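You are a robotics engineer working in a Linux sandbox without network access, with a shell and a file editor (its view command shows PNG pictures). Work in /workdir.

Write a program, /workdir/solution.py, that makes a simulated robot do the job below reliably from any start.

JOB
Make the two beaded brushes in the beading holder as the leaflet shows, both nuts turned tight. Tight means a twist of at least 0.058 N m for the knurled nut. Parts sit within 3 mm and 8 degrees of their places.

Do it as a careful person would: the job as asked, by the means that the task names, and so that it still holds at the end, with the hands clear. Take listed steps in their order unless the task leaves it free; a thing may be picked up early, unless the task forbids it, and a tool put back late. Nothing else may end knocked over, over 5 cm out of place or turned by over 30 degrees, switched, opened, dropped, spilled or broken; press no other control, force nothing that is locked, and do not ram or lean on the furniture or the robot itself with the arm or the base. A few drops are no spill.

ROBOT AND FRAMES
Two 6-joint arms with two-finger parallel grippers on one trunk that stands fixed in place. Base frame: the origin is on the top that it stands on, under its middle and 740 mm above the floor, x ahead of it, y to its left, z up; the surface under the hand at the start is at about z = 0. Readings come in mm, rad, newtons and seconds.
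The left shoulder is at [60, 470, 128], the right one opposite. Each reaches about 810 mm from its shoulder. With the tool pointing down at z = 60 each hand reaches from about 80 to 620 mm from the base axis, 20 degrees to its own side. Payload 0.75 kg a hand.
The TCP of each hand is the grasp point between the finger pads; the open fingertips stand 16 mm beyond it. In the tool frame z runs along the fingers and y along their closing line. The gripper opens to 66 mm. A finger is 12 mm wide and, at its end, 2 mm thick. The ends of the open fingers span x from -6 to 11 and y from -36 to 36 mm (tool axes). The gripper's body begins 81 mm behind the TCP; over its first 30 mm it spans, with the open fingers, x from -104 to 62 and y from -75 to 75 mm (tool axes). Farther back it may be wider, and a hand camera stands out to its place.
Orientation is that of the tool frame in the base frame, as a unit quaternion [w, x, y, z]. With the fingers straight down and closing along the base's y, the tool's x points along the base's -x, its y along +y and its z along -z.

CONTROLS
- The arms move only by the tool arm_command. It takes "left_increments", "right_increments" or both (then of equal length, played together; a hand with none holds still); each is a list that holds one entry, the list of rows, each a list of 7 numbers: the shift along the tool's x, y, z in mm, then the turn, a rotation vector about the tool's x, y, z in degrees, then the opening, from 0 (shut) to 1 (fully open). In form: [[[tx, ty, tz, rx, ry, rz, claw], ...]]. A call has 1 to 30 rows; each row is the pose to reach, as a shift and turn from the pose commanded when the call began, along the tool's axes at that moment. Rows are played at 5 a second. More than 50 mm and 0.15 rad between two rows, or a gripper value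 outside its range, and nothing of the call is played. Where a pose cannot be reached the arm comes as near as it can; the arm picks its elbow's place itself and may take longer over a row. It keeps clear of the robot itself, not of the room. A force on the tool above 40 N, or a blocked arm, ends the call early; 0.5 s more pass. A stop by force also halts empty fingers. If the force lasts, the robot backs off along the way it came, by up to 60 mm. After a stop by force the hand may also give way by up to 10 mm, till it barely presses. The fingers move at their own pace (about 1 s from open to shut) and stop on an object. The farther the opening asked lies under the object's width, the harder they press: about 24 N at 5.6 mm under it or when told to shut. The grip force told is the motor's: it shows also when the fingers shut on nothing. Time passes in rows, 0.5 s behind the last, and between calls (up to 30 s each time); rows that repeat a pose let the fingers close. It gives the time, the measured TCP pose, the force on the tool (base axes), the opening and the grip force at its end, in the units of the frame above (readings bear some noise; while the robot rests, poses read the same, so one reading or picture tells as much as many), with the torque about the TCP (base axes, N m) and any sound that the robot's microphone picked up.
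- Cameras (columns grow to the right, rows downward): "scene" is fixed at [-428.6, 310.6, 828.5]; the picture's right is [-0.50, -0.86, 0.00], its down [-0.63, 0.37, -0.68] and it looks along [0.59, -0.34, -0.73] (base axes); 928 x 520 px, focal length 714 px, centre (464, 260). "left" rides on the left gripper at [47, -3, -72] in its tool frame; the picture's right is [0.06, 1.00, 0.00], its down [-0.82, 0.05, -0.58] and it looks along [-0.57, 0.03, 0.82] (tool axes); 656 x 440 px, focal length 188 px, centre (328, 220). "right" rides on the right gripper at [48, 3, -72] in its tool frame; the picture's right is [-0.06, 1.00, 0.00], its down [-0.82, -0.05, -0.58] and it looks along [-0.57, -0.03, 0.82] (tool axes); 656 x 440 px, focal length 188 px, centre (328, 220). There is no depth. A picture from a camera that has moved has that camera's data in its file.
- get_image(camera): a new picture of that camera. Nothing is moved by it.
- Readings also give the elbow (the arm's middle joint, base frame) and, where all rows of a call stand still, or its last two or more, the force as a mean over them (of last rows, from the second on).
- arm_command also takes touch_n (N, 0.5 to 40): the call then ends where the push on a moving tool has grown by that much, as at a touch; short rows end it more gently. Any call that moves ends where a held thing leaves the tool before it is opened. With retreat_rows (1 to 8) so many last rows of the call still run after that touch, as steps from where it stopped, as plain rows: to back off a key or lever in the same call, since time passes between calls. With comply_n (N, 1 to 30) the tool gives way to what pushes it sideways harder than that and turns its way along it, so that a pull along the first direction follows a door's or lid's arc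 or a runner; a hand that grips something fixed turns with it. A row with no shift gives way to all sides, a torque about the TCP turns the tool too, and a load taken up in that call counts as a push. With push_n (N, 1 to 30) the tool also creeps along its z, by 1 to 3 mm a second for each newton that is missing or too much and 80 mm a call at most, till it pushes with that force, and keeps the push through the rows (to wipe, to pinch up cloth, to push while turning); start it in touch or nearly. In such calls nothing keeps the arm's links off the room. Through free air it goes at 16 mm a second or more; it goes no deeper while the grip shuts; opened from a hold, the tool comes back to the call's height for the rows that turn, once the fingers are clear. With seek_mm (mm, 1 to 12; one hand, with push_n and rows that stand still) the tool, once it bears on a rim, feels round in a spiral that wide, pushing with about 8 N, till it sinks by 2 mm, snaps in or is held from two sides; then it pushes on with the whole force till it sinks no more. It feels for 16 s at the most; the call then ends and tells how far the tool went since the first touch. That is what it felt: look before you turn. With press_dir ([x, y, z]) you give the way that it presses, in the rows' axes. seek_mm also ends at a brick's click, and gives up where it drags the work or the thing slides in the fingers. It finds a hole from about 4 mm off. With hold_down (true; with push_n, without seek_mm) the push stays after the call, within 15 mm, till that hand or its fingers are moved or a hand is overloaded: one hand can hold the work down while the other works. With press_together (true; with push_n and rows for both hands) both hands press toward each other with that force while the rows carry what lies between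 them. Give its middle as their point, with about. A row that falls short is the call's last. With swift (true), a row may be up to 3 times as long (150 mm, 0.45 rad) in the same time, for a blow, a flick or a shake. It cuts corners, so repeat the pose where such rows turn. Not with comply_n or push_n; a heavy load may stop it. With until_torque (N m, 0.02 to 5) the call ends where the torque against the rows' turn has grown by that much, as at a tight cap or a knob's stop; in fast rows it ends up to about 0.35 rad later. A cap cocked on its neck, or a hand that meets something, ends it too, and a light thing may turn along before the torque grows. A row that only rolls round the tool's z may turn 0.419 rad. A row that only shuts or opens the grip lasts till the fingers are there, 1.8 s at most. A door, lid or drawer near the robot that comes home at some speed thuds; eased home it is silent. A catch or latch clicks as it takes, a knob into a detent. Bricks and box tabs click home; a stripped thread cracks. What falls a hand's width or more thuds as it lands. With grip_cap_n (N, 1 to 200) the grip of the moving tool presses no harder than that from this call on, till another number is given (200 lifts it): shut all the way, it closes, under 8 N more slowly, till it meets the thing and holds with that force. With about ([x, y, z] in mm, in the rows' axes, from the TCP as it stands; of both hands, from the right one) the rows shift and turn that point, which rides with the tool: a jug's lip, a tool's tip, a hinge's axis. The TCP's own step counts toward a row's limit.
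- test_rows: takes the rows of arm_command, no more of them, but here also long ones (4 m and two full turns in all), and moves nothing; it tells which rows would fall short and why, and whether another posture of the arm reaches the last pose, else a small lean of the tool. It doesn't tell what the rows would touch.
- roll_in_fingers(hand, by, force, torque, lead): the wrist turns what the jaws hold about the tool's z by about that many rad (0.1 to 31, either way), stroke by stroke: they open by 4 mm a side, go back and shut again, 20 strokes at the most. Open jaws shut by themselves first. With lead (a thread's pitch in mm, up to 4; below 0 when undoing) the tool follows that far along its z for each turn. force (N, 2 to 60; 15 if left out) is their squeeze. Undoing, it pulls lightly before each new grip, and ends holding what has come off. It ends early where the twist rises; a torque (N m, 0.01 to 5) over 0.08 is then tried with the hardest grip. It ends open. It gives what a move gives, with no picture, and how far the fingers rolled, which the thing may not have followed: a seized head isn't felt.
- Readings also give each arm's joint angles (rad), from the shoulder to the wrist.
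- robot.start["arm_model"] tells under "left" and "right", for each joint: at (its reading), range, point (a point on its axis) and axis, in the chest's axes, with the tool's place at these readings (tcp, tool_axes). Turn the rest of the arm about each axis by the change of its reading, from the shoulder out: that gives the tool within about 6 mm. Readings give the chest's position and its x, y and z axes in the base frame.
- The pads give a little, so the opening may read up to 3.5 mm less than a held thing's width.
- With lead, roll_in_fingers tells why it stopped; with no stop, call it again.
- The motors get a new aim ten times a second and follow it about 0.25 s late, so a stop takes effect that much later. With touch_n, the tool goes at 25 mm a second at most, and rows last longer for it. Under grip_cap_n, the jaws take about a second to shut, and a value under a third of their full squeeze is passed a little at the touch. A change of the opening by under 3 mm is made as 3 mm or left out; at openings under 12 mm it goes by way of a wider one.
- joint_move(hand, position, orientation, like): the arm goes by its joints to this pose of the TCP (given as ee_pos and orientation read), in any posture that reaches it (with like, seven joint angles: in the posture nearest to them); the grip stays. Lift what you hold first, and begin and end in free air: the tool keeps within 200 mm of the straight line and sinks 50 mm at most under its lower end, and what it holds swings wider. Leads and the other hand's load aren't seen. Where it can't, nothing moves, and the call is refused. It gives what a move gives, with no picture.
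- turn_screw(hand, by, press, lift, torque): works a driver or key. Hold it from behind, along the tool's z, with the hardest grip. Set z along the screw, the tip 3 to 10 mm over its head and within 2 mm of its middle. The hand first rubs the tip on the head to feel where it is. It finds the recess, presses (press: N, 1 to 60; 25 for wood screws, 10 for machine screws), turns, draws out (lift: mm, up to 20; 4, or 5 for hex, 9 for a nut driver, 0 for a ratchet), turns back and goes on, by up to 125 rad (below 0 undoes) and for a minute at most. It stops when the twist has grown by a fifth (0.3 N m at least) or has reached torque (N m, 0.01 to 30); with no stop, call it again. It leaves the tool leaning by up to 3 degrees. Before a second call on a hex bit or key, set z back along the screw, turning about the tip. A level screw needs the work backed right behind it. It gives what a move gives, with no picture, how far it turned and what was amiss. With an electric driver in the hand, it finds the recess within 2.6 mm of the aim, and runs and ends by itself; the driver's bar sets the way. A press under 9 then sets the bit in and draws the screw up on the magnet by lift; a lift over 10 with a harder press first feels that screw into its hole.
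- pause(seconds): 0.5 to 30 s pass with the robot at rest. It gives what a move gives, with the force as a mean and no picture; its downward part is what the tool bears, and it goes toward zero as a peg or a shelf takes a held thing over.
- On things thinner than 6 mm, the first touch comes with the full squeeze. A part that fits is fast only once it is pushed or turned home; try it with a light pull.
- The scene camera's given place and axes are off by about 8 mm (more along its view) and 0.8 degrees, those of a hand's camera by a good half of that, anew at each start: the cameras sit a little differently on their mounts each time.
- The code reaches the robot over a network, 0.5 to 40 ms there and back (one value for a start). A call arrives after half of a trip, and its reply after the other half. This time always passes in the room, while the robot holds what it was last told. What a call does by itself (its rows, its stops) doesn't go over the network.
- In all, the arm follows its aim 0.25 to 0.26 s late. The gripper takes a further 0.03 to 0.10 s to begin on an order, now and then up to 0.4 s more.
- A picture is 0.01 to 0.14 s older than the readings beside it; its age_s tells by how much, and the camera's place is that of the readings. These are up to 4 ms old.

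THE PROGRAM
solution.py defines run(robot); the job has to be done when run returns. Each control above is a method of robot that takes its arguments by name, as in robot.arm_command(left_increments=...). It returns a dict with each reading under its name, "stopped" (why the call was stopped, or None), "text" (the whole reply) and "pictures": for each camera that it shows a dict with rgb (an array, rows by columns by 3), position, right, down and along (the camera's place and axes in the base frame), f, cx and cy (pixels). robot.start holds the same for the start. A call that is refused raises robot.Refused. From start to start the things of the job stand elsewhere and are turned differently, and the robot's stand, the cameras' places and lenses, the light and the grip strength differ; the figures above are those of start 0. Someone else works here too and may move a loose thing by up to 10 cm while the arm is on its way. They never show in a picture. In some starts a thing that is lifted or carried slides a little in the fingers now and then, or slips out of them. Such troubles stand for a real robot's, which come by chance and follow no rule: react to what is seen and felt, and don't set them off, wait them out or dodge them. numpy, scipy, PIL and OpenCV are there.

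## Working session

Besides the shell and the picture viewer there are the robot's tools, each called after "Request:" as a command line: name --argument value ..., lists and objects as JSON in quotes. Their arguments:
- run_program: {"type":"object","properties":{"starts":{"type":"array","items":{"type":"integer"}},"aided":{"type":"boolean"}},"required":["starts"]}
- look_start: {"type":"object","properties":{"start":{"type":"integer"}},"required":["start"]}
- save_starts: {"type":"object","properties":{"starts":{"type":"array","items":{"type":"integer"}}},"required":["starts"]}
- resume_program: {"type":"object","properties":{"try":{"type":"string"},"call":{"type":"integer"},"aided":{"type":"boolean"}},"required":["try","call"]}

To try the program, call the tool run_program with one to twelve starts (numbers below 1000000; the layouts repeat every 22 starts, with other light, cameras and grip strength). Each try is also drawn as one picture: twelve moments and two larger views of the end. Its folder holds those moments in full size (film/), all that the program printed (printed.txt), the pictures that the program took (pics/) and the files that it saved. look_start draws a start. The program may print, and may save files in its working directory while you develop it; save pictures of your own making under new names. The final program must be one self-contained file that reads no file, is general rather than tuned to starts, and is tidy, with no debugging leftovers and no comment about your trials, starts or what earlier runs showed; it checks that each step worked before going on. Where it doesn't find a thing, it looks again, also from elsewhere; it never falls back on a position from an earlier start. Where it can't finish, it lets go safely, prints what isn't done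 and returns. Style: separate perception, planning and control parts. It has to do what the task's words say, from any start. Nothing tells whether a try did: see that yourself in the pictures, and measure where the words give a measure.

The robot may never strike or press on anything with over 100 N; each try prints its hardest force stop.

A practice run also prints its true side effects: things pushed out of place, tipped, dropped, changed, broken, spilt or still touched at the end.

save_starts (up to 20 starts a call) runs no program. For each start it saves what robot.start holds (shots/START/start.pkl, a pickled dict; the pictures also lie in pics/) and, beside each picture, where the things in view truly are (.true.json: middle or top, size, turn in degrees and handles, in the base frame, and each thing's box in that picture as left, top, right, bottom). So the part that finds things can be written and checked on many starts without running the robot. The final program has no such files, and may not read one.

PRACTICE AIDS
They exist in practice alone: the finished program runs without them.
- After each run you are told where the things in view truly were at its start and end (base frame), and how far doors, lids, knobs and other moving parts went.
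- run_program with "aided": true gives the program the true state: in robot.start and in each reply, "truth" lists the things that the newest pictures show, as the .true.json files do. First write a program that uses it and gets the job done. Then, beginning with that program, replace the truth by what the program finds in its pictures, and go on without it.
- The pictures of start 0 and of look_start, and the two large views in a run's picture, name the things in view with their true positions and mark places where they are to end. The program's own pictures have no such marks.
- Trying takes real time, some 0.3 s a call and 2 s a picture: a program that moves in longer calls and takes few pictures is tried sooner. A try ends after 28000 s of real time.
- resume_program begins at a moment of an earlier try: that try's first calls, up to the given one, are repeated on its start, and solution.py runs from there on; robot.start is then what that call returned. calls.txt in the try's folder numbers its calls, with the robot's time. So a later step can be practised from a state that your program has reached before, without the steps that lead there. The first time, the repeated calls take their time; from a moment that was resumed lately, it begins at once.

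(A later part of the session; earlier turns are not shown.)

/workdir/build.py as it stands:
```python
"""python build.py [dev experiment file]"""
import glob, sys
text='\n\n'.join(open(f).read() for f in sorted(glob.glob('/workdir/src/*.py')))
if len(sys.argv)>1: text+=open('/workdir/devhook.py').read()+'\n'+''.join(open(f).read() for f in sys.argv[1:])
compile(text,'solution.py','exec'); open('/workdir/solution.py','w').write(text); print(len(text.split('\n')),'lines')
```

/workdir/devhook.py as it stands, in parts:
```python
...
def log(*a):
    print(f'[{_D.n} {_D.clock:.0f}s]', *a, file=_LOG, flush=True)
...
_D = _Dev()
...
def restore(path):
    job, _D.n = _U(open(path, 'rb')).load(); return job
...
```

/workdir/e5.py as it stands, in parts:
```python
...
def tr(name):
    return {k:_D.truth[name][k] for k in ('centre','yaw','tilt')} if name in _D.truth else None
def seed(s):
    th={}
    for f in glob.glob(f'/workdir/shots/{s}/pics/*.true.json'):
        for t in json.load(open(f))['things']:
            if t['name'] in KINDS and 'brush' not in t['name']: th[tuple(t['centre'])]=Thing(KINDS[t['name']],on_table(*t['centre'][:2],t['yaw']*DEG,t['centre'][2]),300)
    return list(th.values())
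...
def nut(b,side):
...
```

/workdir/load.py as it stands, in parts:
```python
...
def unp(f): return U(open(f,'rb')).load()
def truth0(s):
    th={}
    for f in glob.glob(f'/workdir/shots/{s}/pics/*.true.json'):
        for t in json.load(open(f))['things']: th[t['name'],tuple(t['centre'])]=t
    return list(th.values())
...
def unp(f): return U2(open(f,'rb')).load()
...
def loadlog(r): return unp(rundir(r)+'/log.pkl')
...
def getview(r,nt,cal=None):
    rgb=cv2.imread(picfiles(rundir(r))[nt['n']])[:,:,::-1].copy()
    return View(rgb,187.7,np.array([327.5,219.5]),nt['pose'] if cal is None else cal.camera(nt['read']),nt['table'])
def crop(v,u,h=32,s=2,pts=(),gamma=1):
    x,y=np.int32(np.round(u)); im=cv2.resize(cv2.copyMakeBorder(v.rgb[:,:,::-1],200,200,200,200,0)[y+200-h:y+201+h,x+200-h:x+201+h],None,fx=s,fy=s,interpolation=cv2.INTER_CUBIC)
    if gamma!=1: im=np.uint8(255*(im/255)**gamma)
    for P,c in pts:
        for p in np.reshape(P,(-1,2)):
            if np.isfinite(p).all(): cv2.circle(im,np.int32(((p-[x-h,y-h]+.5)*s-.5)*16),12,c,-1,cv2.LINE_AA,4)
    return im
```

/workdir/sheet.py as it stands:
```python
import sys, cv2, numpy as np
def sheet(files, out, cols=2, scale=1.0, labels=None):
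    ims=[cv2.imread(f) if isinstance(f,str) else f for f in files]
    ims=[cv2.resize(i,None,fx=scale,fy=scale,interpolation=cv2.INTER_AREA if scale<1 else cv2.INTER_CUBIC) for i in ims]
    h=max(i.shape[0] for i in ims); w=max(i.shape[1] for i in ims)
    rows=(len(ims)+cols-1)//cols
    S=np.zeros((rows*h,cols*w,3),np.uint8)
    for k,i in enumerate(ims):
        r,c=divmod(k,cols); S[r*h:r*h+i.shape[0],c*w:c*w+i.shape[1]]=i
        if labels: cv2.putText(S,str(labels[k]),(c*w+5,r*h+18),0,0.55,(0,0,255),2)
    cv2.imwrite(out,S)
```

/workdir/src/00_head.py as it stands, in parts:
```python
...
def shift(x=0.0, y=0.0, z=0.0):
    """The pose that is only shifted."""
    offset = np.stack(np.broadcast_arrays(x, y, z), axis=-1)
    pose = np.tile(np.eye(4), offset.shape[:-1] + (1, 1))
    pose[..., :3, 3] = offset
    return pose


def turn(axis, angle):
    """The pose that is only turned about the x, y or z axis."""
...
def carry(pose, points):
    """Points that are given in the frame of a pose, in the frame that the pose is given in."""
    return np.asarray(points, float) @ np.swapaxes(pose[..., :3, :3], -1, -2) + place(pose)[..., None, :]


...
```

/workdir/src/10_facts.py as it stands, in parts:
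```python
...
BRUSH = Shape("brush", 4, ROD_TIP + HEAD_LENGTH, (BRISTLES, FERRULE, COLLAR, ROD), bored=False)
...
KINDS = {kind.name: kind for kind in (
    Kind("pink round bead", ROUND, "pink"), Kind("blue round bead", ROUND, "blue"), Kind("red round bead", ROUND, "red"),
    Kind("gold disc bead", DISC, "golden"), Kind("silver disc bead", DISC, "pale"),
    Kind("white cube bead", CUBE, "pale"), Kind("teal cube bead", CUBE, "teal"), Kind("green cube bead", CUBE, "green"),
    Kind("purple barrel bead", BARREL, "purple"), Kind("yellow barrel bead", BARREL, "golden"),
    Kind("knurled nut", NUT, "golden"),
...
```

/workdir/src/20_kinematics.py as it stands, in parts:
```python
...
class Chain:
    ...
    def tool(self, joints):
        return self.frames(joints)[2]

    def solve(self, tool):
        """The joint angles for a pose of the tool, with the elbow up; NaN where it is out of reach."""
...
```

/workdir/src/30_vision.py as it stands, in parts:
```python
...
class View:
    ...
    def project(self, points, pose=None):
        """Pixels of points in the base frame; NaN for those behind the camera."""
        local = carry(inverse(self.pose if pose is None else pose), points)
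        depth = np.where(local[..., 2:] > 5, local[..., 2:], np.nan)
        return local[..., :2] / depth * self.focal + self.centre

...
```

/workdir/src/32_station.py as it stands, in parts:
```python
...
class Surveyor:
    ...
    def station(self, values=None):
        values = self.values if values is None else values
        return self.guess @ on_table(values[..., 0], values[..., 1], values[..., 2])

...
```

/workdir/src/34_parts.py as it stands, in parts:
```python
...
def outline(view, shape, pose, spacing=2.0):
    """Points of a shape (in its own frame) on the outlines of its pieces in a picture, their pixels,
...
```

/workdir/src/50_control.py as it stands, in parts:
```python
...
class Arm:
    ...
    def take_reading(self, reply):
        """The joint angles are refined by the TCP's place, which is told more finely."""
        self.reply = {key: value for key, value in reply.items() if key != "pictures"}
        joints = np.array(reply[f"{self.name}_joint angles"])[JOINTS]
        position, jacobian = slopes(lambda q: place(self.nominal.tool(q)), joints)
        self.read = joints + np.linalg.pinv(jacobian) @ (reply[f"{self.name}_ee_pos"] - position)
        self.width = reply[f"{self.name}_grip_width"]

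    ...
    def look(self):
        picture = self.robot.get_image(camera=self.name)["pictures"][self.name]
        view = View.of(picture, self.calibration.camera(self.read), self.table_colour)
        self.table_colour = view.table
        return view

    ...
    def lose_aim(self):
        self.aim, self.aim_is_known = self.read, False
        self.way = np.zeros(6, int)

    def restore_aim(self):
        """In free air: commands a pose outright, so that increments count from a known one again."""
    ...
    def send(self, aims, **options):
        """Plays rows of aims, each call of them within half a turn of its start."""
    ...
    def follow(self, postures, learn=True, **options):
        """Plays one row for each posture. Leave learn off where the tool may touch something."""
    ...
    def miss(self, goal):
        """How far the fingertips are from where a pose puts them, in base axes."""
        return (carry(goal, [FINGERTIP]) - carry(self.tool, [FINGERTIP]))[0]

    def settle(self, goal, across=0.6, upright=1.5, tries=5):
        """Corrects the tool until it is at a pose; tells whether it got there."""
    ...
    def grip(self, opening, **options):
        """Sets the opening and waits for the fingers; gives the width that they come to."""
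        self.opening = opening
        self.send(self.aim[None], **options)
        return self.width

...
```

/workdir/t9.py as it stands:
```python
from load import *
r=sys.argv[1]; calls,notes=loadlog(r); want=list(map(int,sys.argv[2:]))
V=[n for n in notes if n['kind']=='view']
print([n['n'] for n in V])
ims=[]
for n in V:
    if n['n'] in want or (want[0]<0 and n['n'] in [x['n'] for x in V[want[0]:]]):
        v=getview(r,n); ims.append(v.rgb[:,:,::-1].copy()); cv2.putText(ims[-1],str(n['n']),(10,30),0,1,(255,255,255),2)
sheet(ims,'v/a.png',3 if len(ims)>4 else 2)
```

View /workdir/v/a.png

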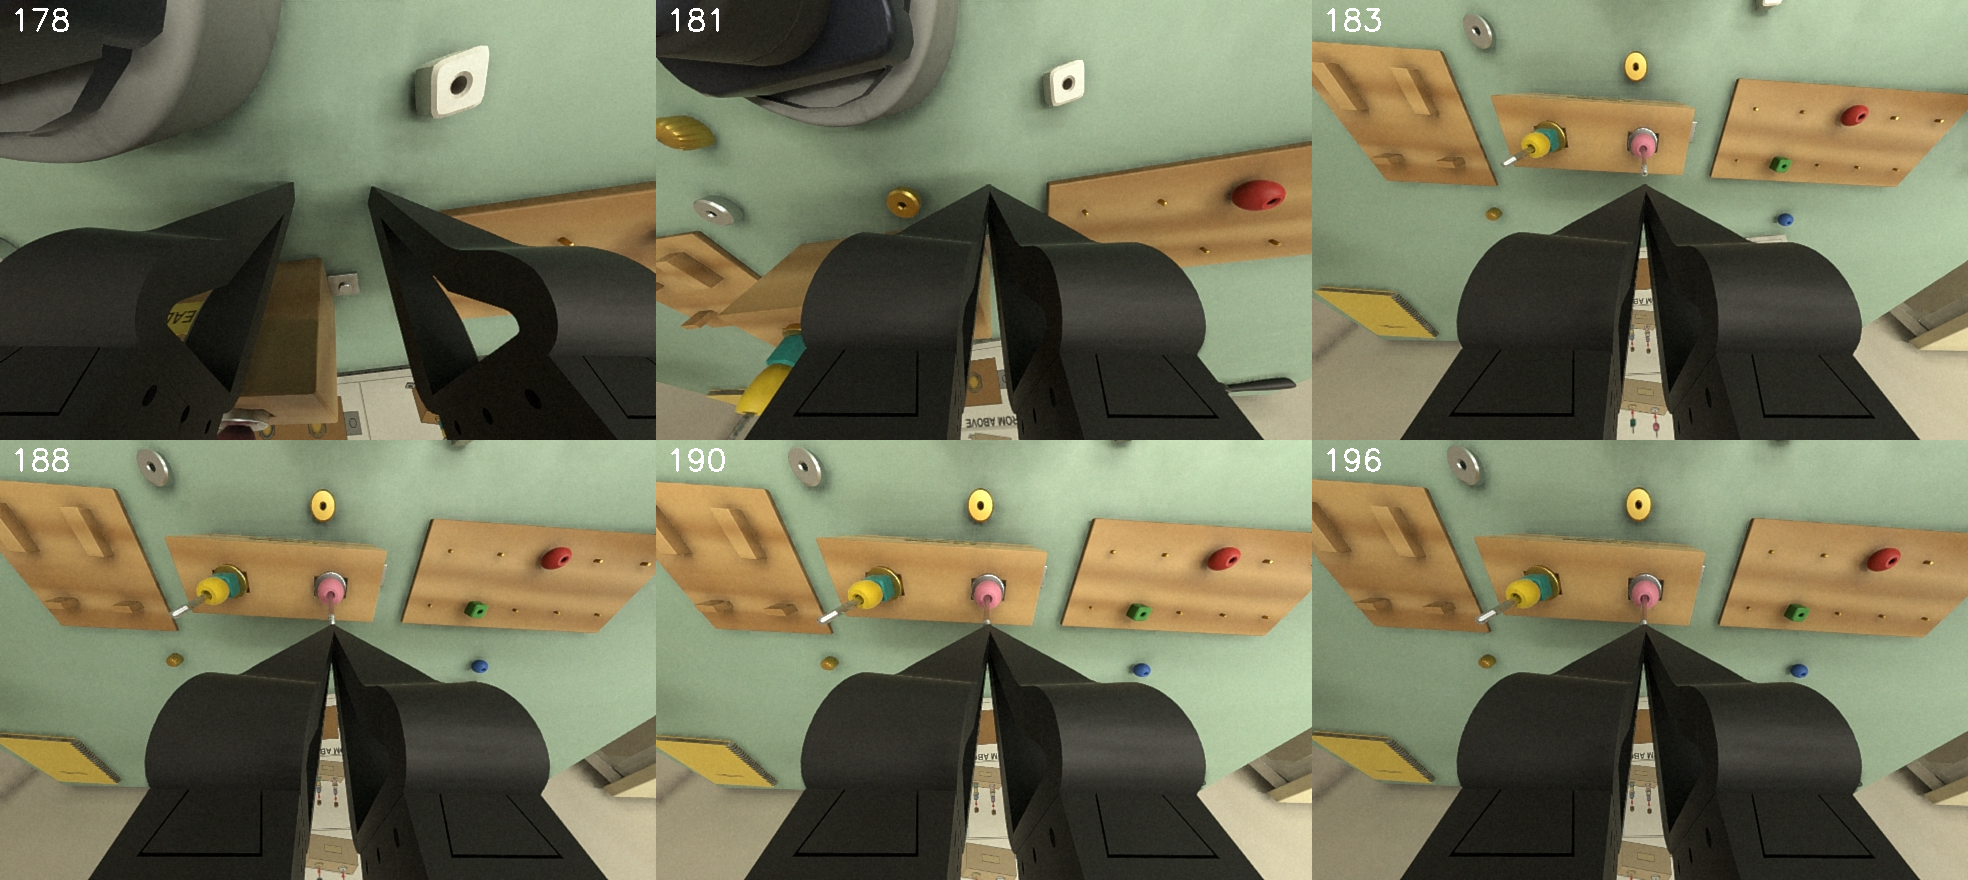

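```bash
cd /workdir && cat > e7.py <<'E'
def dev_main(robot):
    b=restore('/workdir/runs/012_start4/ck_brushes.pkl'); _D.n=273
    for a in b.arms.values(): a.take_reading(robot.start); a.lose_aim(); a.opening=a.width
    b.things=[t for t in seed(4) if 'nut' in t.kind.name]; b.tops={'left':48.2,'right':68.2}
    nut(b,'right')
E
python build.py e5.py e7.py
```

```text
1628 lines
```

Request:
resume_program --try "013_start4" --call 273 --aided true

```text
start 4: the program ran to its end; ended at 605 s after 33 calls; force stops 0; side effects: none; picture: runs/016_start4/film.png
truly, at the start (base frame, mm): pink blush brush middle [172.0, -247.0, 26.0], turned -90.0 degrees; pink round bead middle [283.0, 10.0, 9.0], turned -121.0 degrees; gold disc bead middle [91.0, 50.0, 5.0], turned 17.0 degrees; white cube bead middle [52.0, 95.0, 8.0], turned 8.0 degrees; purple barrel bead middle [183.0, 460.0, 10.0], turned -50.0 degrees; brown contour brush middle [172.0, -323.0, 26.0], turned -90.0 degrees; teal cube bead middle [77.0, 339.0, 8.0], turned 15.0 degrees; yellow barrel bead middle [357.0, 323.0, 10.0], turned -167.0 degrees; silver disc bead middle [89.0, -165.0, 5.0], turned -179.0 degrees; blue round bead middle [283.0, 228.0, 9.0], turned 132.0 degrees; knurled nut middle [38.0, -128.0, 9.0], turned -166.0 degrees; knurled nut middle [297.0, -231.0, 9.0], turned 19.0 degrees; notebook middle [625.0, -620.0, 7.0], turned -95.0 degrees; red round bead middle [136.0, 225.0, 17.0], turned -90.0 degrees; green cube bead middle [194.0, 171.0, 16.0], turned -90.0 degrees; leaflet middle [447.0, 58.0, 133.0], turned -80.0 degrees
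truly, at the end (base frame, mm): pink blush brush middle [165.0, -9.0, 76.0], turned 90.0 degrees; pink round bead middle [165.0, -9.0, 81.0], turned -135.0 degrees; gold disc bead middle [165.0, -9.0, 95.0], turned 21.0 degrees; white cube bead middle [165.0, -8.0, 108.0], turned -1.0 degrees; purple barrel bead middle [183.0, 460.0, 10.0], turned -50.0 degrees; brown contour brush middle [165.0, -92.0, 76.0], turned -101.0 degrees; teal cube bead middle [165.0, -92.0, 80.0], turned 163.0 degrees; yellow barrel bead middle [165.0, -92.0, 98.0], turned 125.0 degrees; silver disc bead middle [166.0, -92.0, 113.0], turned 153.0 degrees; blue round bead middle [166.0, -92.0, 127.0], turned 81.0 degrees; knurled nut middle [38.0, -128.0, 9.0], turned -166.0 degrees; knurled nut middle [165.0, -92.0, 144.0], turned 21.0 degrees; green cube bead middle [194.0, 171.0, 16.0], turned -90.0 degrees; leaflet middle [447.0, 58.0, 133.0], turned -80.0 degrees; red round bead middle [136.0, 225.0, 17.0], turned -90.0 degrees
calls 306 clock 605 real 307
```

```bash
cd /workdir && cut -c1-700 runs/016_start4/log.txt; tail -22 runs/016_start4/calls.txt; python t9.py 016_start4 -9
```

```text
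[273 0s] [(np.float64(0.0), 'right', '[ 297. -231.   20.] yaw -176 slant 0', '[167.  -92.7 163.1] yaw -150 slant 0')]
[280 351s] fit [ 2.4  -2.5  -0.48 -0.03 -0.01 -0.26] 0.7260877481881027 1.0
[282 354s] miss [-0.8  -0.16 -0.14] True [-0.8  -0.16 -0.14]
[284 355s] width 16.2 33.0 held [-0.83  0.   11.16]
[286 356s] held [-0.59 -0.05  1.77  0.13  5.82  0.04] 0.6426744052726604 0.6254765391349792 16.2
[289 361s] miss [-0.02 -0.44  0.82] True [-0.02 -0.44  0.82]
[290 361s] {'centre': [164.0, -92.0, 156.0], 'yaw': 45.0, 'tilt': 0}
[290 361s] CHECKPOINT nut call 290
[292 362s] 0 probe [ 0.07 -0.14  1.01] [1.7, 6.0, 2.6] {'centre': [164.0, -92.0, 151.0], 'yaw': 45.0, 'tilt': 0}
[294 363s] -2 probe [-0.58  0.18  1.89] [-0.6, -2.0, 1.8] {'centre': [165.0, -92.0, 149.0], 'yaw': 45.0, 'tilt': 0}
[296 364s] -4 probe [-0.26  0.1  -0.59] [-2.0, -5.5, -3.0] {'centre': [165.0, -92.0, 149.0], 'yaw': 45.0, 'tilt': 0}
[298 365s] -6 probe [-0.57 -0.34 -2.01] [0.9, 1.3, 12.1] {'centre': [165.0, -92.0, 148.0], 'yaw': 45.0, 'tilt': 0}
[299 437s] TEXT roll_in_fingers fingers rolled: 10.629
[299 437s] TEXT roll_in_fingers strokes: 5
[300 437s] roll [ 1.92 -2.73  5.26] [1.28 0.14 1.62 0.02 1.4  2.68] 65.9 [-0.18, 0.01, 0.04] {'centre': [165.0, -91.0, 147.0], 'yaw': 166.0, 'tilt': 0} {'centre': [165.0, -91.0, 76.0], 'yaw': -101.0, 'tilt': 0} [{'centre': [165.0, -91.0, 80.0], 'yaw': 165.0, 'tilt': 0}, {'centre': [165.0, -91.0, 98.0], 'yaw': 126.0, 'tilt': 0}, {'centre': [166.0, -91.0, 113.0], 'yaw': 155.0, 'tilt': 0}, {'centre': [165.0, -91.0, 127.0], 'yaw': 83.0, 'tilt': 0}]
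[301 513s] TEXT roll_in_fingers fingers rolled: 9.425
[301 513s] TEXT roll_in_fingers strokes: 4
[302 513s] roll [ 3.37 -2.24  8.6 ] [1.28 0.14 1.64 0.03 1.37 2.74] 65.9 [-0.19, 0.09, 0.0] {'centre': [165.0, -92.0, 146.0], 'yaw': -19.0, 'tilt': 0} {'centre': [165.0, -92.0, 76.0], 'yaw': -101.0, 'tilt': 0} [{'centre': [165.0, -91.0, 80.0], 'yaw': 163.0, 'tilt': 0}, {'centre': [165.0, -91.0, 98.0], 'yaw': 124.0, 'tilt': 0}, {'centre': [166.0, -91.0, 113.0], 'yaw': 152.0, 'tilt': 0}, {'centre': [166.0, -91.0, 127.0], 'yaw': 81.0, 'tilt': 0}]
[303 575s] TEXT roll_in_fingers fingers rolled: 15.533
[303 575s] TEXT roll_in_fingers strokes: 6
[304 575s] roll [ 5.24 -2.15 10.76] [1.28 0.13 1.65 0.03 1.36 2.52] 26.0 [0.1, -0.1, 0.0] {'centre': [165.0, -92.0, 145.0], 'yaw': 173.0, 'tilt': 0} {'centre': [165.0, -92.0, 76.0], 'yaw': -101.0, 'tilt': 0} [{'centre': [165.0, -91.0, 80.0], 'yaw': 163.0, 'tilt': 0}, {'centre': [165.0, -91.0, 98.0], 'yaw': 124.0, 'tilt': 0}, {'centre': [166.0, -92.0, 113.0], 'yaw': 152.0, 'tilt': 0}, {'centre': [166.0, -91.0, 127.0], 'yaw': 81.0, 'tilt': 0}]
[305 605s] STOPPED roll_in_fingers the twist at the wrist rose to the torque asked for
[305 605s] TEXT roll_in_fingers fingers rolled: 2.182
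[305 605s] TEXT roll_in_fingers strokes: 4
[305 605s] TEXT roll_in_fingers stopped: the twist at the wrist rose to the torque asked for
[306 605s] roll [ 6.88 -0.67 11.35] [1.28 0.13 1.65 0.03 1.36 2.08] 26.0 [-0.02, 0.04, -0.01] {'centre': [165.0, -92.0, 144.0], 'yaw': 21.0, 'tilt': 0} {'centre': [165.0, -92.0, 76.0], 'yaw': -101.0, 'tilt': 0} [{'centre': [165.0, -92.0, 80.0], 'yaw': 163.0, 'tilt': 0}, {'centre': [165.0, -92.0, 98.0], 'yaw': 125.0, 'tilt': 0}, {'centre': [166.0, -92.0, 113.0], 'yaw': 153.0, 'tilt': 0}, {'centre': [166.0, -92.0, 127.0], 'yaw': 81.0, 'tilt': 0}]
285 356.5 s arm_command
286 356.5 s get_image
287 359.4 s arm_command
288 359.5 s get_image
289 361.0 s arm_command
290 361.0 s get_image
291 362.1 s arm_command
292 362.2 s get_image
293 363.1 s arm_command
294 363.1 s get_image
295 363.9 s arm_command
296 363.9 s get_image
297 365.0 s arm_command
298 365.0 s get_image
299 436.9 s roll_in_fingers
300 437.0 s get_image
301 513.1 s roll_in_fingers
302 513.1 s get_image
303 574.9 s roll_in_fingers
304 574.9 s get_image
305 605.3 s roll_in_fingers
306 605.3 s get_image
[280, 283, 286, 288, 290, 292, 294, 296, 298, 300, 302, 304, 306]
```

View /workdir/v/a.png

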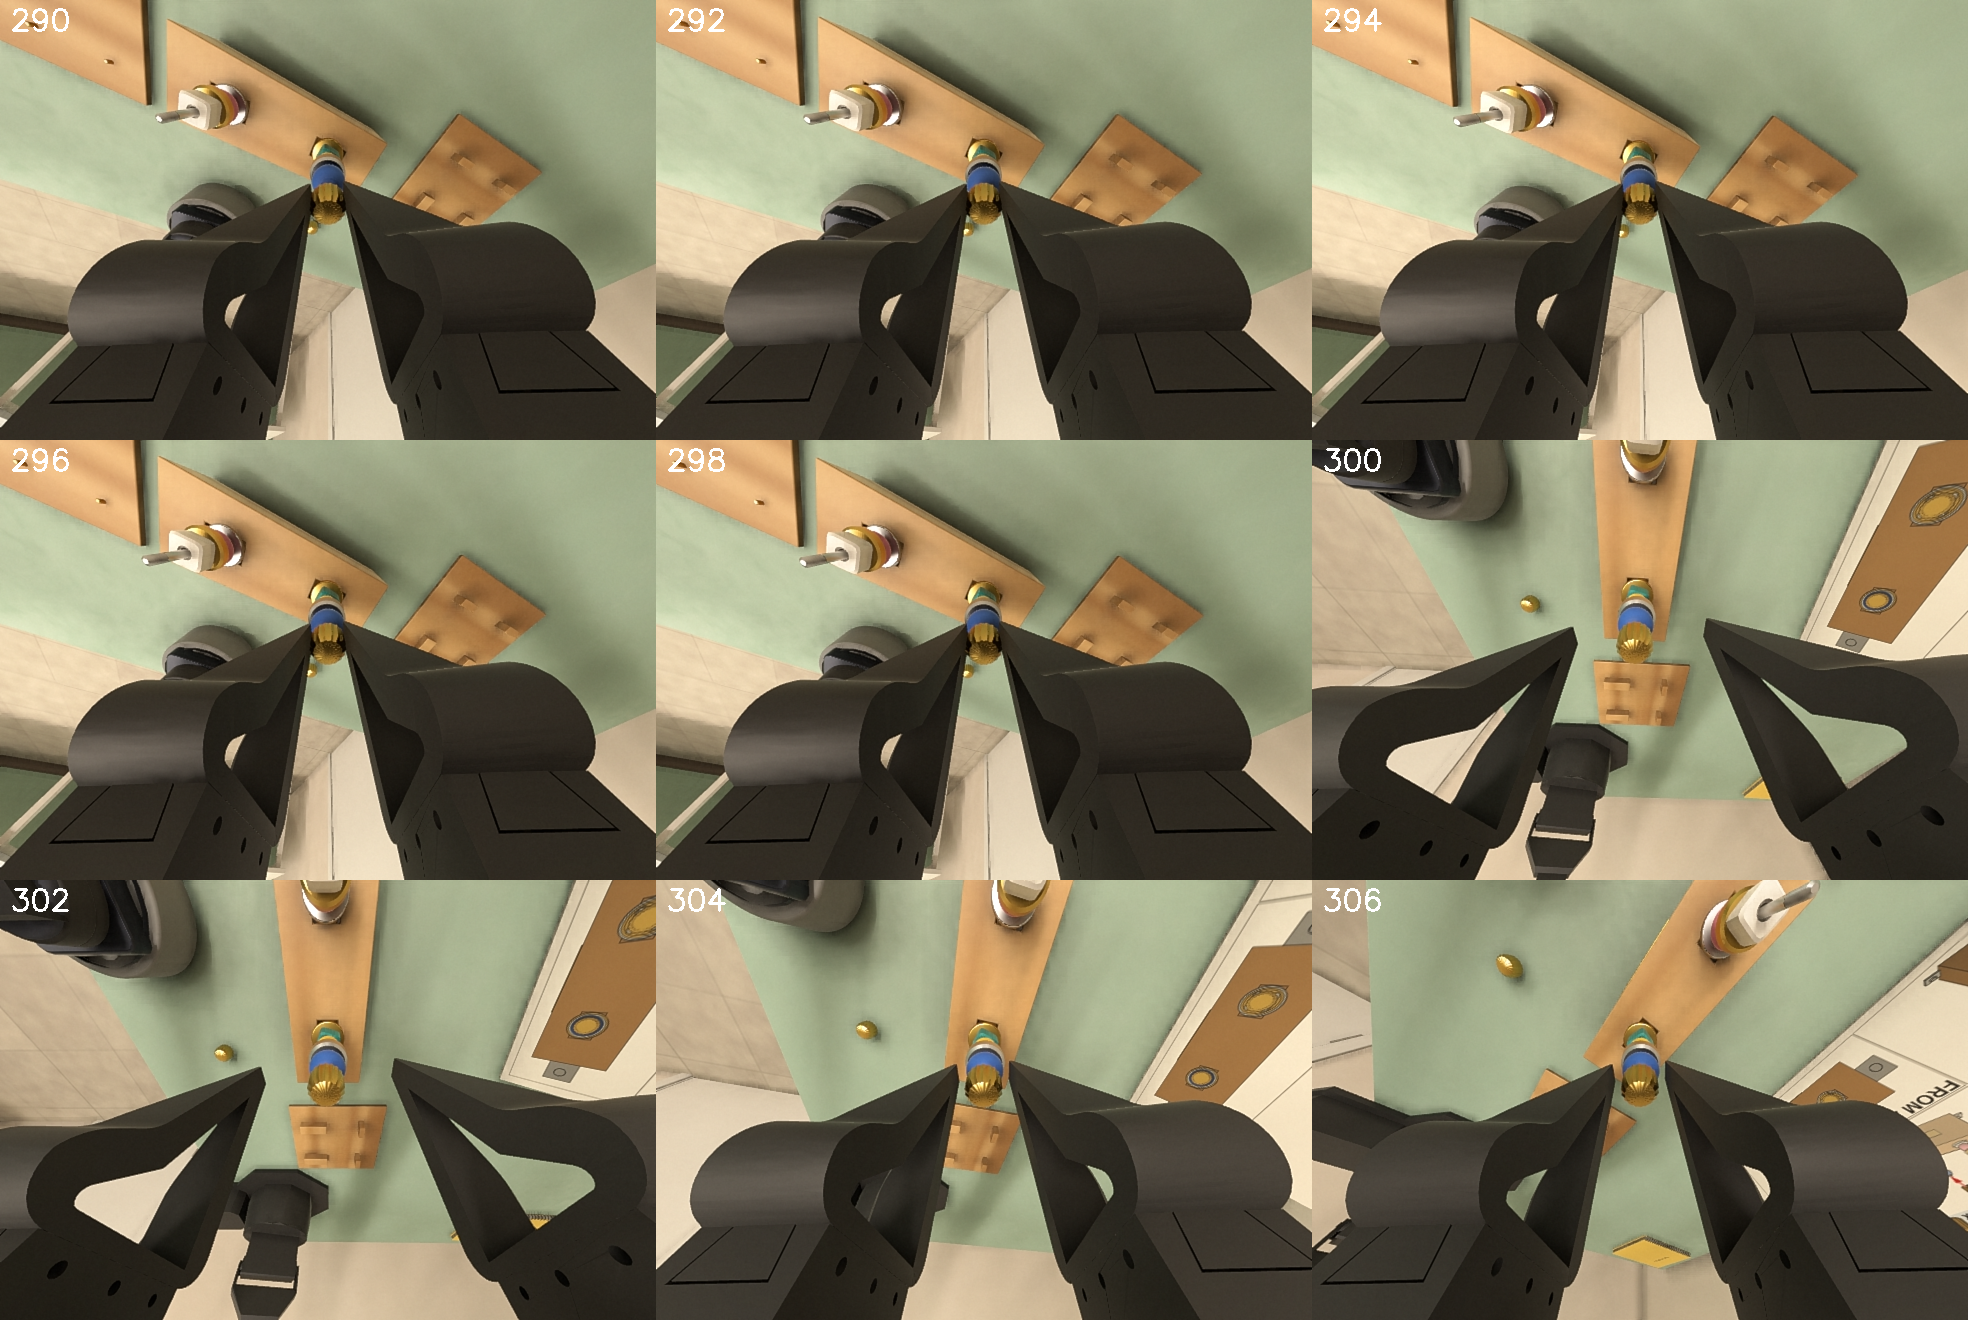

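```bash
cd /workdir && python - <<'E'
from load import *
calls,notes=loadlog('016_start4')
c=[c for c in calls if c[0]=='roll_in_fingers'][-1]
print({k:v for k,v in c[2].items() if k not in('truth','text','pictures')})
print([t for t in c[2]['truth'] if 'nut' in t['name']])
print(c[2]['text'][:1500])
b=unp('runs/016_start4/ck_nut.pkl')[0]; print(b.arms['right'].chain.limits)
E
cat > e7.py <<'E'
def dev_main(robot):
    b=restore('/workdir/runs/016_start4/ck_nut.pkl'); _D.n=304; A=b.A
    for a in b.arms.values(): a.take_reading(robot.start); a.lose_aim(); a.opening=a.width
    A.opening=30.; A.restore_aim()
    q=A.chain.solve(shift(z=-6)@b.put); q[5]=-2.4
    A.follow(np.linspace(A.joints,q,40)[1:]); p=A.chain.tool(q); log(A.settle(p,.4,.8),A.miss(p)); A.look(); log(A.grip(0.))
    def rep():
        A.look(); n=[t for t in _D.calls[-1][2]['truth'] if 'nut' in t['name'] and t['centre'][2]>100]
        log(A.read[5].round(3),'lag',round((A.aim-A.read)[5]*1000),np.array(A.reply['right_moment']),np.array(A.reply['right_wrist_force']),[(t['centre'],t['yaw']) for t in n],tr('brown contour brush')['yaw'],(tr('teal cube bead') or {}).get('yaw'),A.width)
    rep()
    for k in range(44):
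        step=.3 if k<4 else .07
        a=A.aim+[0,0,0,0,0,step]; A.send(np.array([a,a,a])); rep()
E
python build.py e5.py e7.py
```

```text
{'stopped': 'the twist at the wrist rose to the torque asked for', 'clock': 605.3, 'left_ee_pos': [275.6, 455.5, 230.5], 'left_orientation': [-0.004, -0.004, 1.0, 0.018], 'left_wrist_force': [0.7, -0.5, -0.8], 'left_mean force': [-0.07, 0.1, -0.05], 'left_moment': [-0.03, -0.02, 0.01], 'left_grip_width': 28.8, 'left_gripper_force': 0.1, 'left_joint angles': [0.101, -0.466, 0.0, 2.012, -0.037, 1.607, 0.108], 'left_elbow': [-21.0, 478.1, 423.0], 'right_ee_pos': [165.7, -93.5, 153.4], 'right_orientation': [-0.013, 0.39, 0.921, -0.004], 'right_wrist_force': [0.6, 1.3, -0.2], 'right_mean force': [0.55, 0.91, 0.32], 'right_moment': [-0.02, 0.04, -0.01], 'right_grip_width': 26.0, 'right_gripper_force': 0.1, 'right_joint angles': [1.283, 0.133, 0.0, 1.655, 0.028, 1.36, 2.077], 'right_elbow': [88.0, -375.1, 417.9], 'chest position': [0.0, -0.0, 128.1], 'chest axes': [[1.0, 0.0, 0.0], [0.0, 1.0, 0.0], [0.0, 0.0, 1.0]], 'fingers rolled': 2.182, 'strokes': 4}
[{'name': 'knurled nut', 'centre': [38.0, -128.0, 9.0], 'size': [18.0, 18.0, 17.0], 'yaw': -166.0, 'tilt': 0, 'foot_top_z': [0.0, 17.0]}, {'name': 'knurled nut', 'centre': [165.0, -92.0, 144.0], 'size': [18.0, 18.0, 17.0], 'yaw': 21.0, 'tilt': 0, 'foot_top_z': [136.0, 153.0]}]
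clock: 605.3
left_ee_pos: [275.6, 455.5, 230.5]
left_orientation: [-0.004, -0.004, 1.0, 0.018]
left_wrist_force: [0.7, -0.5, -0.8]
left_mean force: [-0.07, 0.1, -0.05]
left_moment: [-0.03, -0.02, 0.01]
left_grip_width: 28.8
left_gripper_force: 0.1
left_joint angles: [0.101, -0.466, 0.0, 2.012, -0.037, 1.607, 0.108]
left_elbow: [-21.0, 478.1, 423.0]
right_ee_pos: [165.7, -93.5, 153.4]
right_orientation: [-0.013, 0.39, 0.921, -0.004]
right_wrist_force: [0.6, 1.3, -0.2]
right_mean force: [0.55, 0.91, 0.32]
right_moment: [-0.02, 0.04, -0.01]
right_grip_width: 26.0
right_gripper_force: 0.1
right_joint angles: [1.283, 0.133, 0.0, 1.655, 0.028, 1.36, 2.077]
right_elbow: [88.0, -375.1, 417.9]
chest position: [0.0, -0.0, 128.1]
chest axes: [[1.0, 0.0, 0.0], [0.0, 1.0, 0.0], [0.0, 0.0, 1.0]]
fingers rolled: 2.182
strokes: 4
stopped: the twist at the wrist rose to the torque asked for
[[-3.05 -1.82  0.03 -3.05 -1.83 -3.05]
 [ 3.05  1.22  3.11  3.05  2.2   3.05]]
1636 lines
```

Request:
resume_program --try "016_start4" --call 304 --aided true

```text
start 4: the program ran to its end; ended at 641 s after 99 calls; force stops 0; side effects: contour brush nut is still touched; picture: runs/017_start4/film.png
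truly, at the start (base frame, mm): pink blush brush middle [172.0, -247.0, 26.0], turned -90.0 degrees; pink round bead middle [283.0, 10.0, 9.0], turned -121.0 degrees; gold disc bead middle [91.0, 50.0, 5.0], turned 17.0 degrees; white cube bead middle [52.0, 95.0, 8.0], turned 8.0 degrees; purple barrel bead middle [183.0, 460.0, 10.0], turned -50.0 degrees; brown contour brush middle [172.0, -323.0, 26.0], turned -90.0 degrees; teal cube bead middle [77.0, 339.0, 8.0], turned 15.0 degrees; yellow barrel bead middle [357.0, 323.0, 10.0], turned -167.0 degrees; silver disc bead middle [89.0, -165.0, 5.0], turned -179.0 degrees; blue round bead middle [283.0, 228.0, 9.0], turned 132.0 degrees; knurled nut middle [38.0, -128.0, 9.0], turned -166.0 degrees; knurled nut middle [297.0, -231.0, 9.0], turned 19.0 degrees; notebook middle [625.0, -620.0, 7.0], turned -95.0 degrees; red round bead middle [136.0, 225.0, 17.0], turned -90.0 degrees; green cube bead middle [194.0, 171.0, 16.0], turned -90.0 degrees; leaflet middle [447.0, 58.0, 133.0], turned -80.0 degrees
truly, at the end (base frame, mm): pink blush brush middle [165.0, -9.0, 76.0], turned 90.0 degrees; pink round bead middle [165.0, -9.0, 81.0], turned -135.0 degrees; gold disc bead middle [165.0, -9.0, 95.0], turned 21.0 degrees; white cube bead middle [165.0, -8.0, 108.0], turned -1.0 degrees; purple barrel bead middle [183.0, 460.0, 10.0], turned -50.0 degrees; brown contour brush middle [166.0, -93.0, 76.0], turned -101.0 degrees; teal cube bead middle [166.0, -93.0, 80.0], turned 162.0 degrees; yellow barrel bead middle [166.0, -93.0, 98.0], turned 123.0 degrees; silver disc bead middle [166.0, -94.0, 113.0], turned 151.0 degrees; blue round bead middle [167.0, -94.0, 127.0], turned 79.0 degrees; knurled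 nut middle [38.0, -128.0, 9.0], turned -166.0 degrees; knurled nut middle [167.0, -94.0, 145.0], turned -3.0 degrees; green cube bead middle [194.0, 171.0, 16.0], turned -90.0 degrees; leaflet middle [447.0, 58.0, 133.0], turned -80.0 degrees; red round bead middle [136.0, 225.0, 17.0], turned -90.0 degrees
calls 403 clock 641 real 163
```

```bash
cd /workdir && cut -c1-200 runs/017_start4/log.txt
```

```text
[312 588s] False [0.26 0.65 0.22]
[314 589s] 16.8
[315 589s] -2.449 lag 3 [ 0.05 -0.03  0.04] [0.9 2.4 1.6] [([165.0, -92.0, 145.0], 173.0)] -101.0 163.0 16.8
[317 591s] -2.152 lag 6 [ 0.18 -0.11  0.04] [ 1.3  1.5 -0.7] [([165.0, -92.0, 145.0], 157.0)] -102.0 162.0 16.8
[319 592s] -1.852 lag 6 [-0.02 -0.07  0.05] [1.9 2.9 2.6] [([165.0, -92.0, 145.0], 139.0)] -102.0 162.0 16.8
[321 594s] -1.548 lag 2 [-0.03  0.1   0.01] [1.8 6.3 2.6] [([165.0, -92.0, 145.0], 123.0)] -102.0 162.0 16.8
[323 596s] -1.258 lag 12 [-0.01 -0.04  0.04] [1.6 3.4 1.8] [([165.0, -92.0, 144.0], 107.0)] -102.0 162.0 16.8
[325 597s] -1.182 lag 6 [-0.13  0.06  0.05] [1.8 5.5 5.3] [([165.0, -92.0, 144.0], 102.0)] -102.0 162.0 16.8
[327 598s] -1.115 lag 9 [ 0.01 -0.09  0.02] [2.1 4.1 1.8] [([165.0, -93.0, 144.0], 98.0)] -102.0 162.0 16.8
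[329 599s] -1.037 lag 1 [0.01 0.07 0.03] [1.4 3.4 1.6] [([165.0, -93.0, 144.0], 94.0)] -102.0 162.0 16.8
[331 600s] -0.976 lag 10 [ 0.05 -0.08  0.04] [1.4 3.7 3.3] [([165.0, -93.0, 144.0], 91.0)] -102.0 162.0 16.8
[333 601s] -0.906 lag 10 [ 0.14 -0.1   0.03] [ 1.1  1.1 -0.3] [([165.0, -93.0, 144.0], 86.0)] -102.0 162.0 16.8
[335 602s] -0.838 lag 12 [ 0.19 -0.12  0.02] [ 1.   2.4 -0.4] [([165.0, -93.0, 144.0], 83.0)] -102.0 162.0 16.8
[337 604s] -0.768 lag 12 [ 0.13 -0.17  0.04] [ 1.3  2.  -0.1] [([164.0, -93.0, 144.0], 79.0)] -102.0 162.0 16.8
[339 605s] -0.693 lag 7 [ 0.17 -0.15  0.05] [ 0.  -0.6 -0.2] [([164.0, -93.0, 145.0], 74.0)] -102.0 162.0 16.8
[341 606s] -0.625 lag 9 [ 0.21 -0.18  0.04] [ 0.6 -1.3 -0.2] [([164.0, -93.0, 145.0], 71.0)] -102.0 162.0 16.8
[343 607s] -0.555 lag 9 [ 0.05 -0.07  0.06] [-0.6 -0.2 -1.2] [([164.0, -93.0, 145.0], 67.0)] -102.0 162.0 16.8
[345 608s] -0.485 lag 9 [ 0.08 -0.11  0.06] [ 1.5  0.4 -0.4] [([164.0, -93.0, 145.0], 63.0)] -102.0 162.0 16.8
[347 609s] -0.419 lag 13 [-0.01 -0.07  0.05] [2.4 3.4 1.6] [([164.0, -93.0, 145.0], 59.0)] -102.0 162.0 16.8
[349 610s] -0.347 lag 11 [ 0.   -0.03  0.05] [2.4 3.2 1.8] [([164.0, -93.0, 144.0], 55.0)] -102.0 161.0 16.8
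[351 612s] -0.272 lag 6 [0.13 0.07 0.06] [1.7 0.7 0.6] [([164.0, -93.0, 144.0], 51.0)] -102.0 161.0 16.8
[353 613s] -0.209 lag 13 [ 0.18 -0.07  0.11] [ 0.7 -0.1 -0.2] [([164.0, -93.0, 145.0], 47.0)] -102.0 161.0 16.8
[355 614s] -0.138 lag 12 [ 0.   -0.03  0.05] [1.8 3.4 1.3] [([164.0, -93.0, 144.0], 43.0)] -103.0 161.0 16.8
[357 615s] -0.061 lag 5 [-0.08  0.15  0.05] [2.3 4.2 2.8] [([165.0, -94.0, 144.0], 39.0)] -103.0 161.0 16.8
[359 616s] 0.003 lag 11 [-0.01 -0.05  0.1 ] [1.4 0.7 0.5] [([165.0, -94.0, 144.0], 35.0)] -103.0 161.0 16.8
[361 617s] 0.073 lag 11 [ 0.03 -0.09  0.09] [1.3 0.3 0.4] [([165.0, -93.0, 144.0], 33.0)] -103.0 161.0 16.6
[363 618s] 0.141 lag 13 [ 0.01 -0.07  0.11] [0.5 0.9 0.9] [([165.0, -93.0, 144.0], 33.0)] -103.0 161.0 16.6
[365 620s] 0.215 lag 9 [ 0.05 -0.09  0.06] [ 0.1 -0.2 -0.1] [([165.0, -93.0, 144.0], 33.0)] -103.0 161.0 16.4
[367 621s] 0.283 lag 11 [ 0.05 -0.11  0.12] [-0.1 -0.6  1. ] [([165.0, -93.0, 144.0], 32.0)] -103.0 161.0 16.2
[369 622s] 0.346 lag 18 [ 0.18 -0.15  0.1 ] [ 0.4 -1.4 -0.1] [([165.0, -93.0, 144.0], 30.0)] -103.0 161.0 16.2
[371 623s] 0.422 lag 12 [0.09 0.02 0.09] [ 0.6  1.3 -0.4] [([165.0, -93.0, 144.0], 27.0)] -103.0 160.0 16.2
[373 624s] 0.482 lag 22 [ 0.19 -0.1   0.13] [-0.3 -1.5  0.6] [([165.0, -93.0, 144.0], 23.0)] -103.0 160.0 16.2
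[375 625s] 0.559 lag 15 [0.11 0.06 0.12] [-0.3 -0.9  0.7] [([165.0, -93.0, 145.0], 19.0)] -104.0 160.0 16.2
[377 626s] 0.623 lag 21 [ 0.19 -0.12  0.18] [ 0.5 -1.   1.2] [([165.0, -93.0, 145.0], 16.0)] -104.0 160.0 16.2
[379 628s] 0.693 lag 21 [0.06 0.01 0.18] [0.7 0.6 0.4] [([165.0, -93.0, 145.0], 13.0)] -104.0 160.0 16.2
[381 629s] 0.764 lag 20 [ 0.05 -0.06  0.2 ] [ 0.7 -0.7  0.9] [([165.0, -93.0, 145.0], 9.0)] -104.0 160.0 16.2
[383 630s] 0.833 lag 21 [-0.03  0.08  0.19] [ 0.3  0.9 -0.4] [([165.0, -93.0, 145.0], 6.0)] -104.0 160.0 16.2
[385 631s] 0.904 lag 20 [ 0.01 -0.09  0.22] [ 0.5 -0.4 -0.1] [([165.0, -93.0, 145.0], 4.0)] -104.0 160.0 16.2
[387 632s] 0.979 lag 15 [0.   0.08 0.23] [ 0.5  0.5 -0.3] [([165.0, -93.0, 145.0], 0.0)] -104.0 160.0 16.2
[389 633s] 1.038 lag 26 [ 0.   -0.07  0.28] [-0.4  0.4 -0.5] [([165.0, -93.0, 145.0], -3.0)] -104.0 159.0 16.2
[391 634s] 1.114 lag 20 [-0.07  0.09  0.24] [ 0.8  2.1 -1. ] [([165.0, -93.0, 145.0], -5.0)] -104.0 159.0 16.4
[393 636s] 1.183 lag 21 [ 0.07 -0.11  0.21] [-1.1  0.4  0.4] [([165.0, -93.0, 144.0], -5.0)] -104.0 160.0 16.4
[395 637s] 1.258 lag 16 [-0.05  0.02  0.2 ] [-0.2  0.3  0.2] [([165.0, -93.0, 144.0], -5.0)] -104.0 160.0 16.6
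[397 638s] 1.337 lag 7 [0.09 0.07 0.02] [-0.6 -0.5  0.7] [([167.0, -94.0, 145.0], -1.0)] -99.0 165.0 16.0
[399 639s] 1.403 lag 11 [-0.03  0.03  0.07] [-1.4 -0.6 -0.4] [([167.0, -94.0, 145.0], -2.0)] -101.0 163.0 15.8
[401 640s] 1.471 lag 13 [-0.07 -0.02  0.09] [-0.7  3.3  1.9] [([167.0, -94.0, 145.0], -3.0)] -101.0 162.0 15.5
[403 641s] 1.541 lag 13 [-0.03  0.03  0.08] [-2.1 -1.5 -0.1] [([167.0, -94.0, 145.0], -3.0)] -101.0 162.0 15.3
```

```bash
cd /workdir
python - <<'E'
from load import *
from collections import defaultdict
D=defaultdict(list)
for s in range(22):
    for t in truth0(s):
        if t['name'] not in KINDS and t['name']!='leaflet': D[s].append((t['name'],t['centre'],t['size']))
for s in D: print(s,D[s])
r='012_start4'; calls,notes=loadlog(r); b,_=unp('runs/012_start4/ck_cal.pkl')
ims=[]
for n in [n for n in notes if n['kind']=='view' and n['n'] in (47,50,78)]:
    v=getview(r,n)
    for y in (-197,-273):
        if n['n']==78 and y==-273: continue
        pose=b.station@shift(-1.5,y,26)@turn(Y,np.pi/2); _,px,_=outline(v,BRUSH,pose)
        ims.append(crop(v,v.project(carry(pose,[(0,0,-22)]))[0],90,3.6,[(px,(0,255,0))]))
sheet(ims,'v/a.png',3)
E
```

```text
1 [('notebook', [625.0, -520.0, 7.0], [155.0, 210.0, 13.0])]
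3 [('notebook', [625.0, -620.0, 7.0], [155.0, 210.0, 13.0])]
4 [('notebook', [625.0, -620.0, 7.0], [155.0, 210.0, 13.0])]
6 [('notebook', [625.0, -620.0, 7.0], [155.0, 210.0, 13.0])]
10 [('magnifying glass', [665.0, 500.0, 9.0], [190.0, 83.0, 18.0])]
12 [('notebook', [625.0, -620.0, 7.0], [155.0, 210.0, 13.0])]
13 [('notebook', [625.0, -520.0, 7.0], [155.0, 210.0, 13.0])]
16 [('notebook', [625.0, -620.0, 7.0], [155.0, 210.0, 13.0])]
17 [('notebook', [625.0, -570.0, 7.0], [155.0, 210.0, 13.0])]
18 [('notebook', [625.0, -520.0, 7.0], [155.0, 210.0, 13.0])]
19 [('notebook', [625.0, -520.0, 7.0], [155.0, 210.0, 13.0])]
20 [('notebook', [625.0, -620.0, 7.0], [155.0, 210.0, 13.0])]
```

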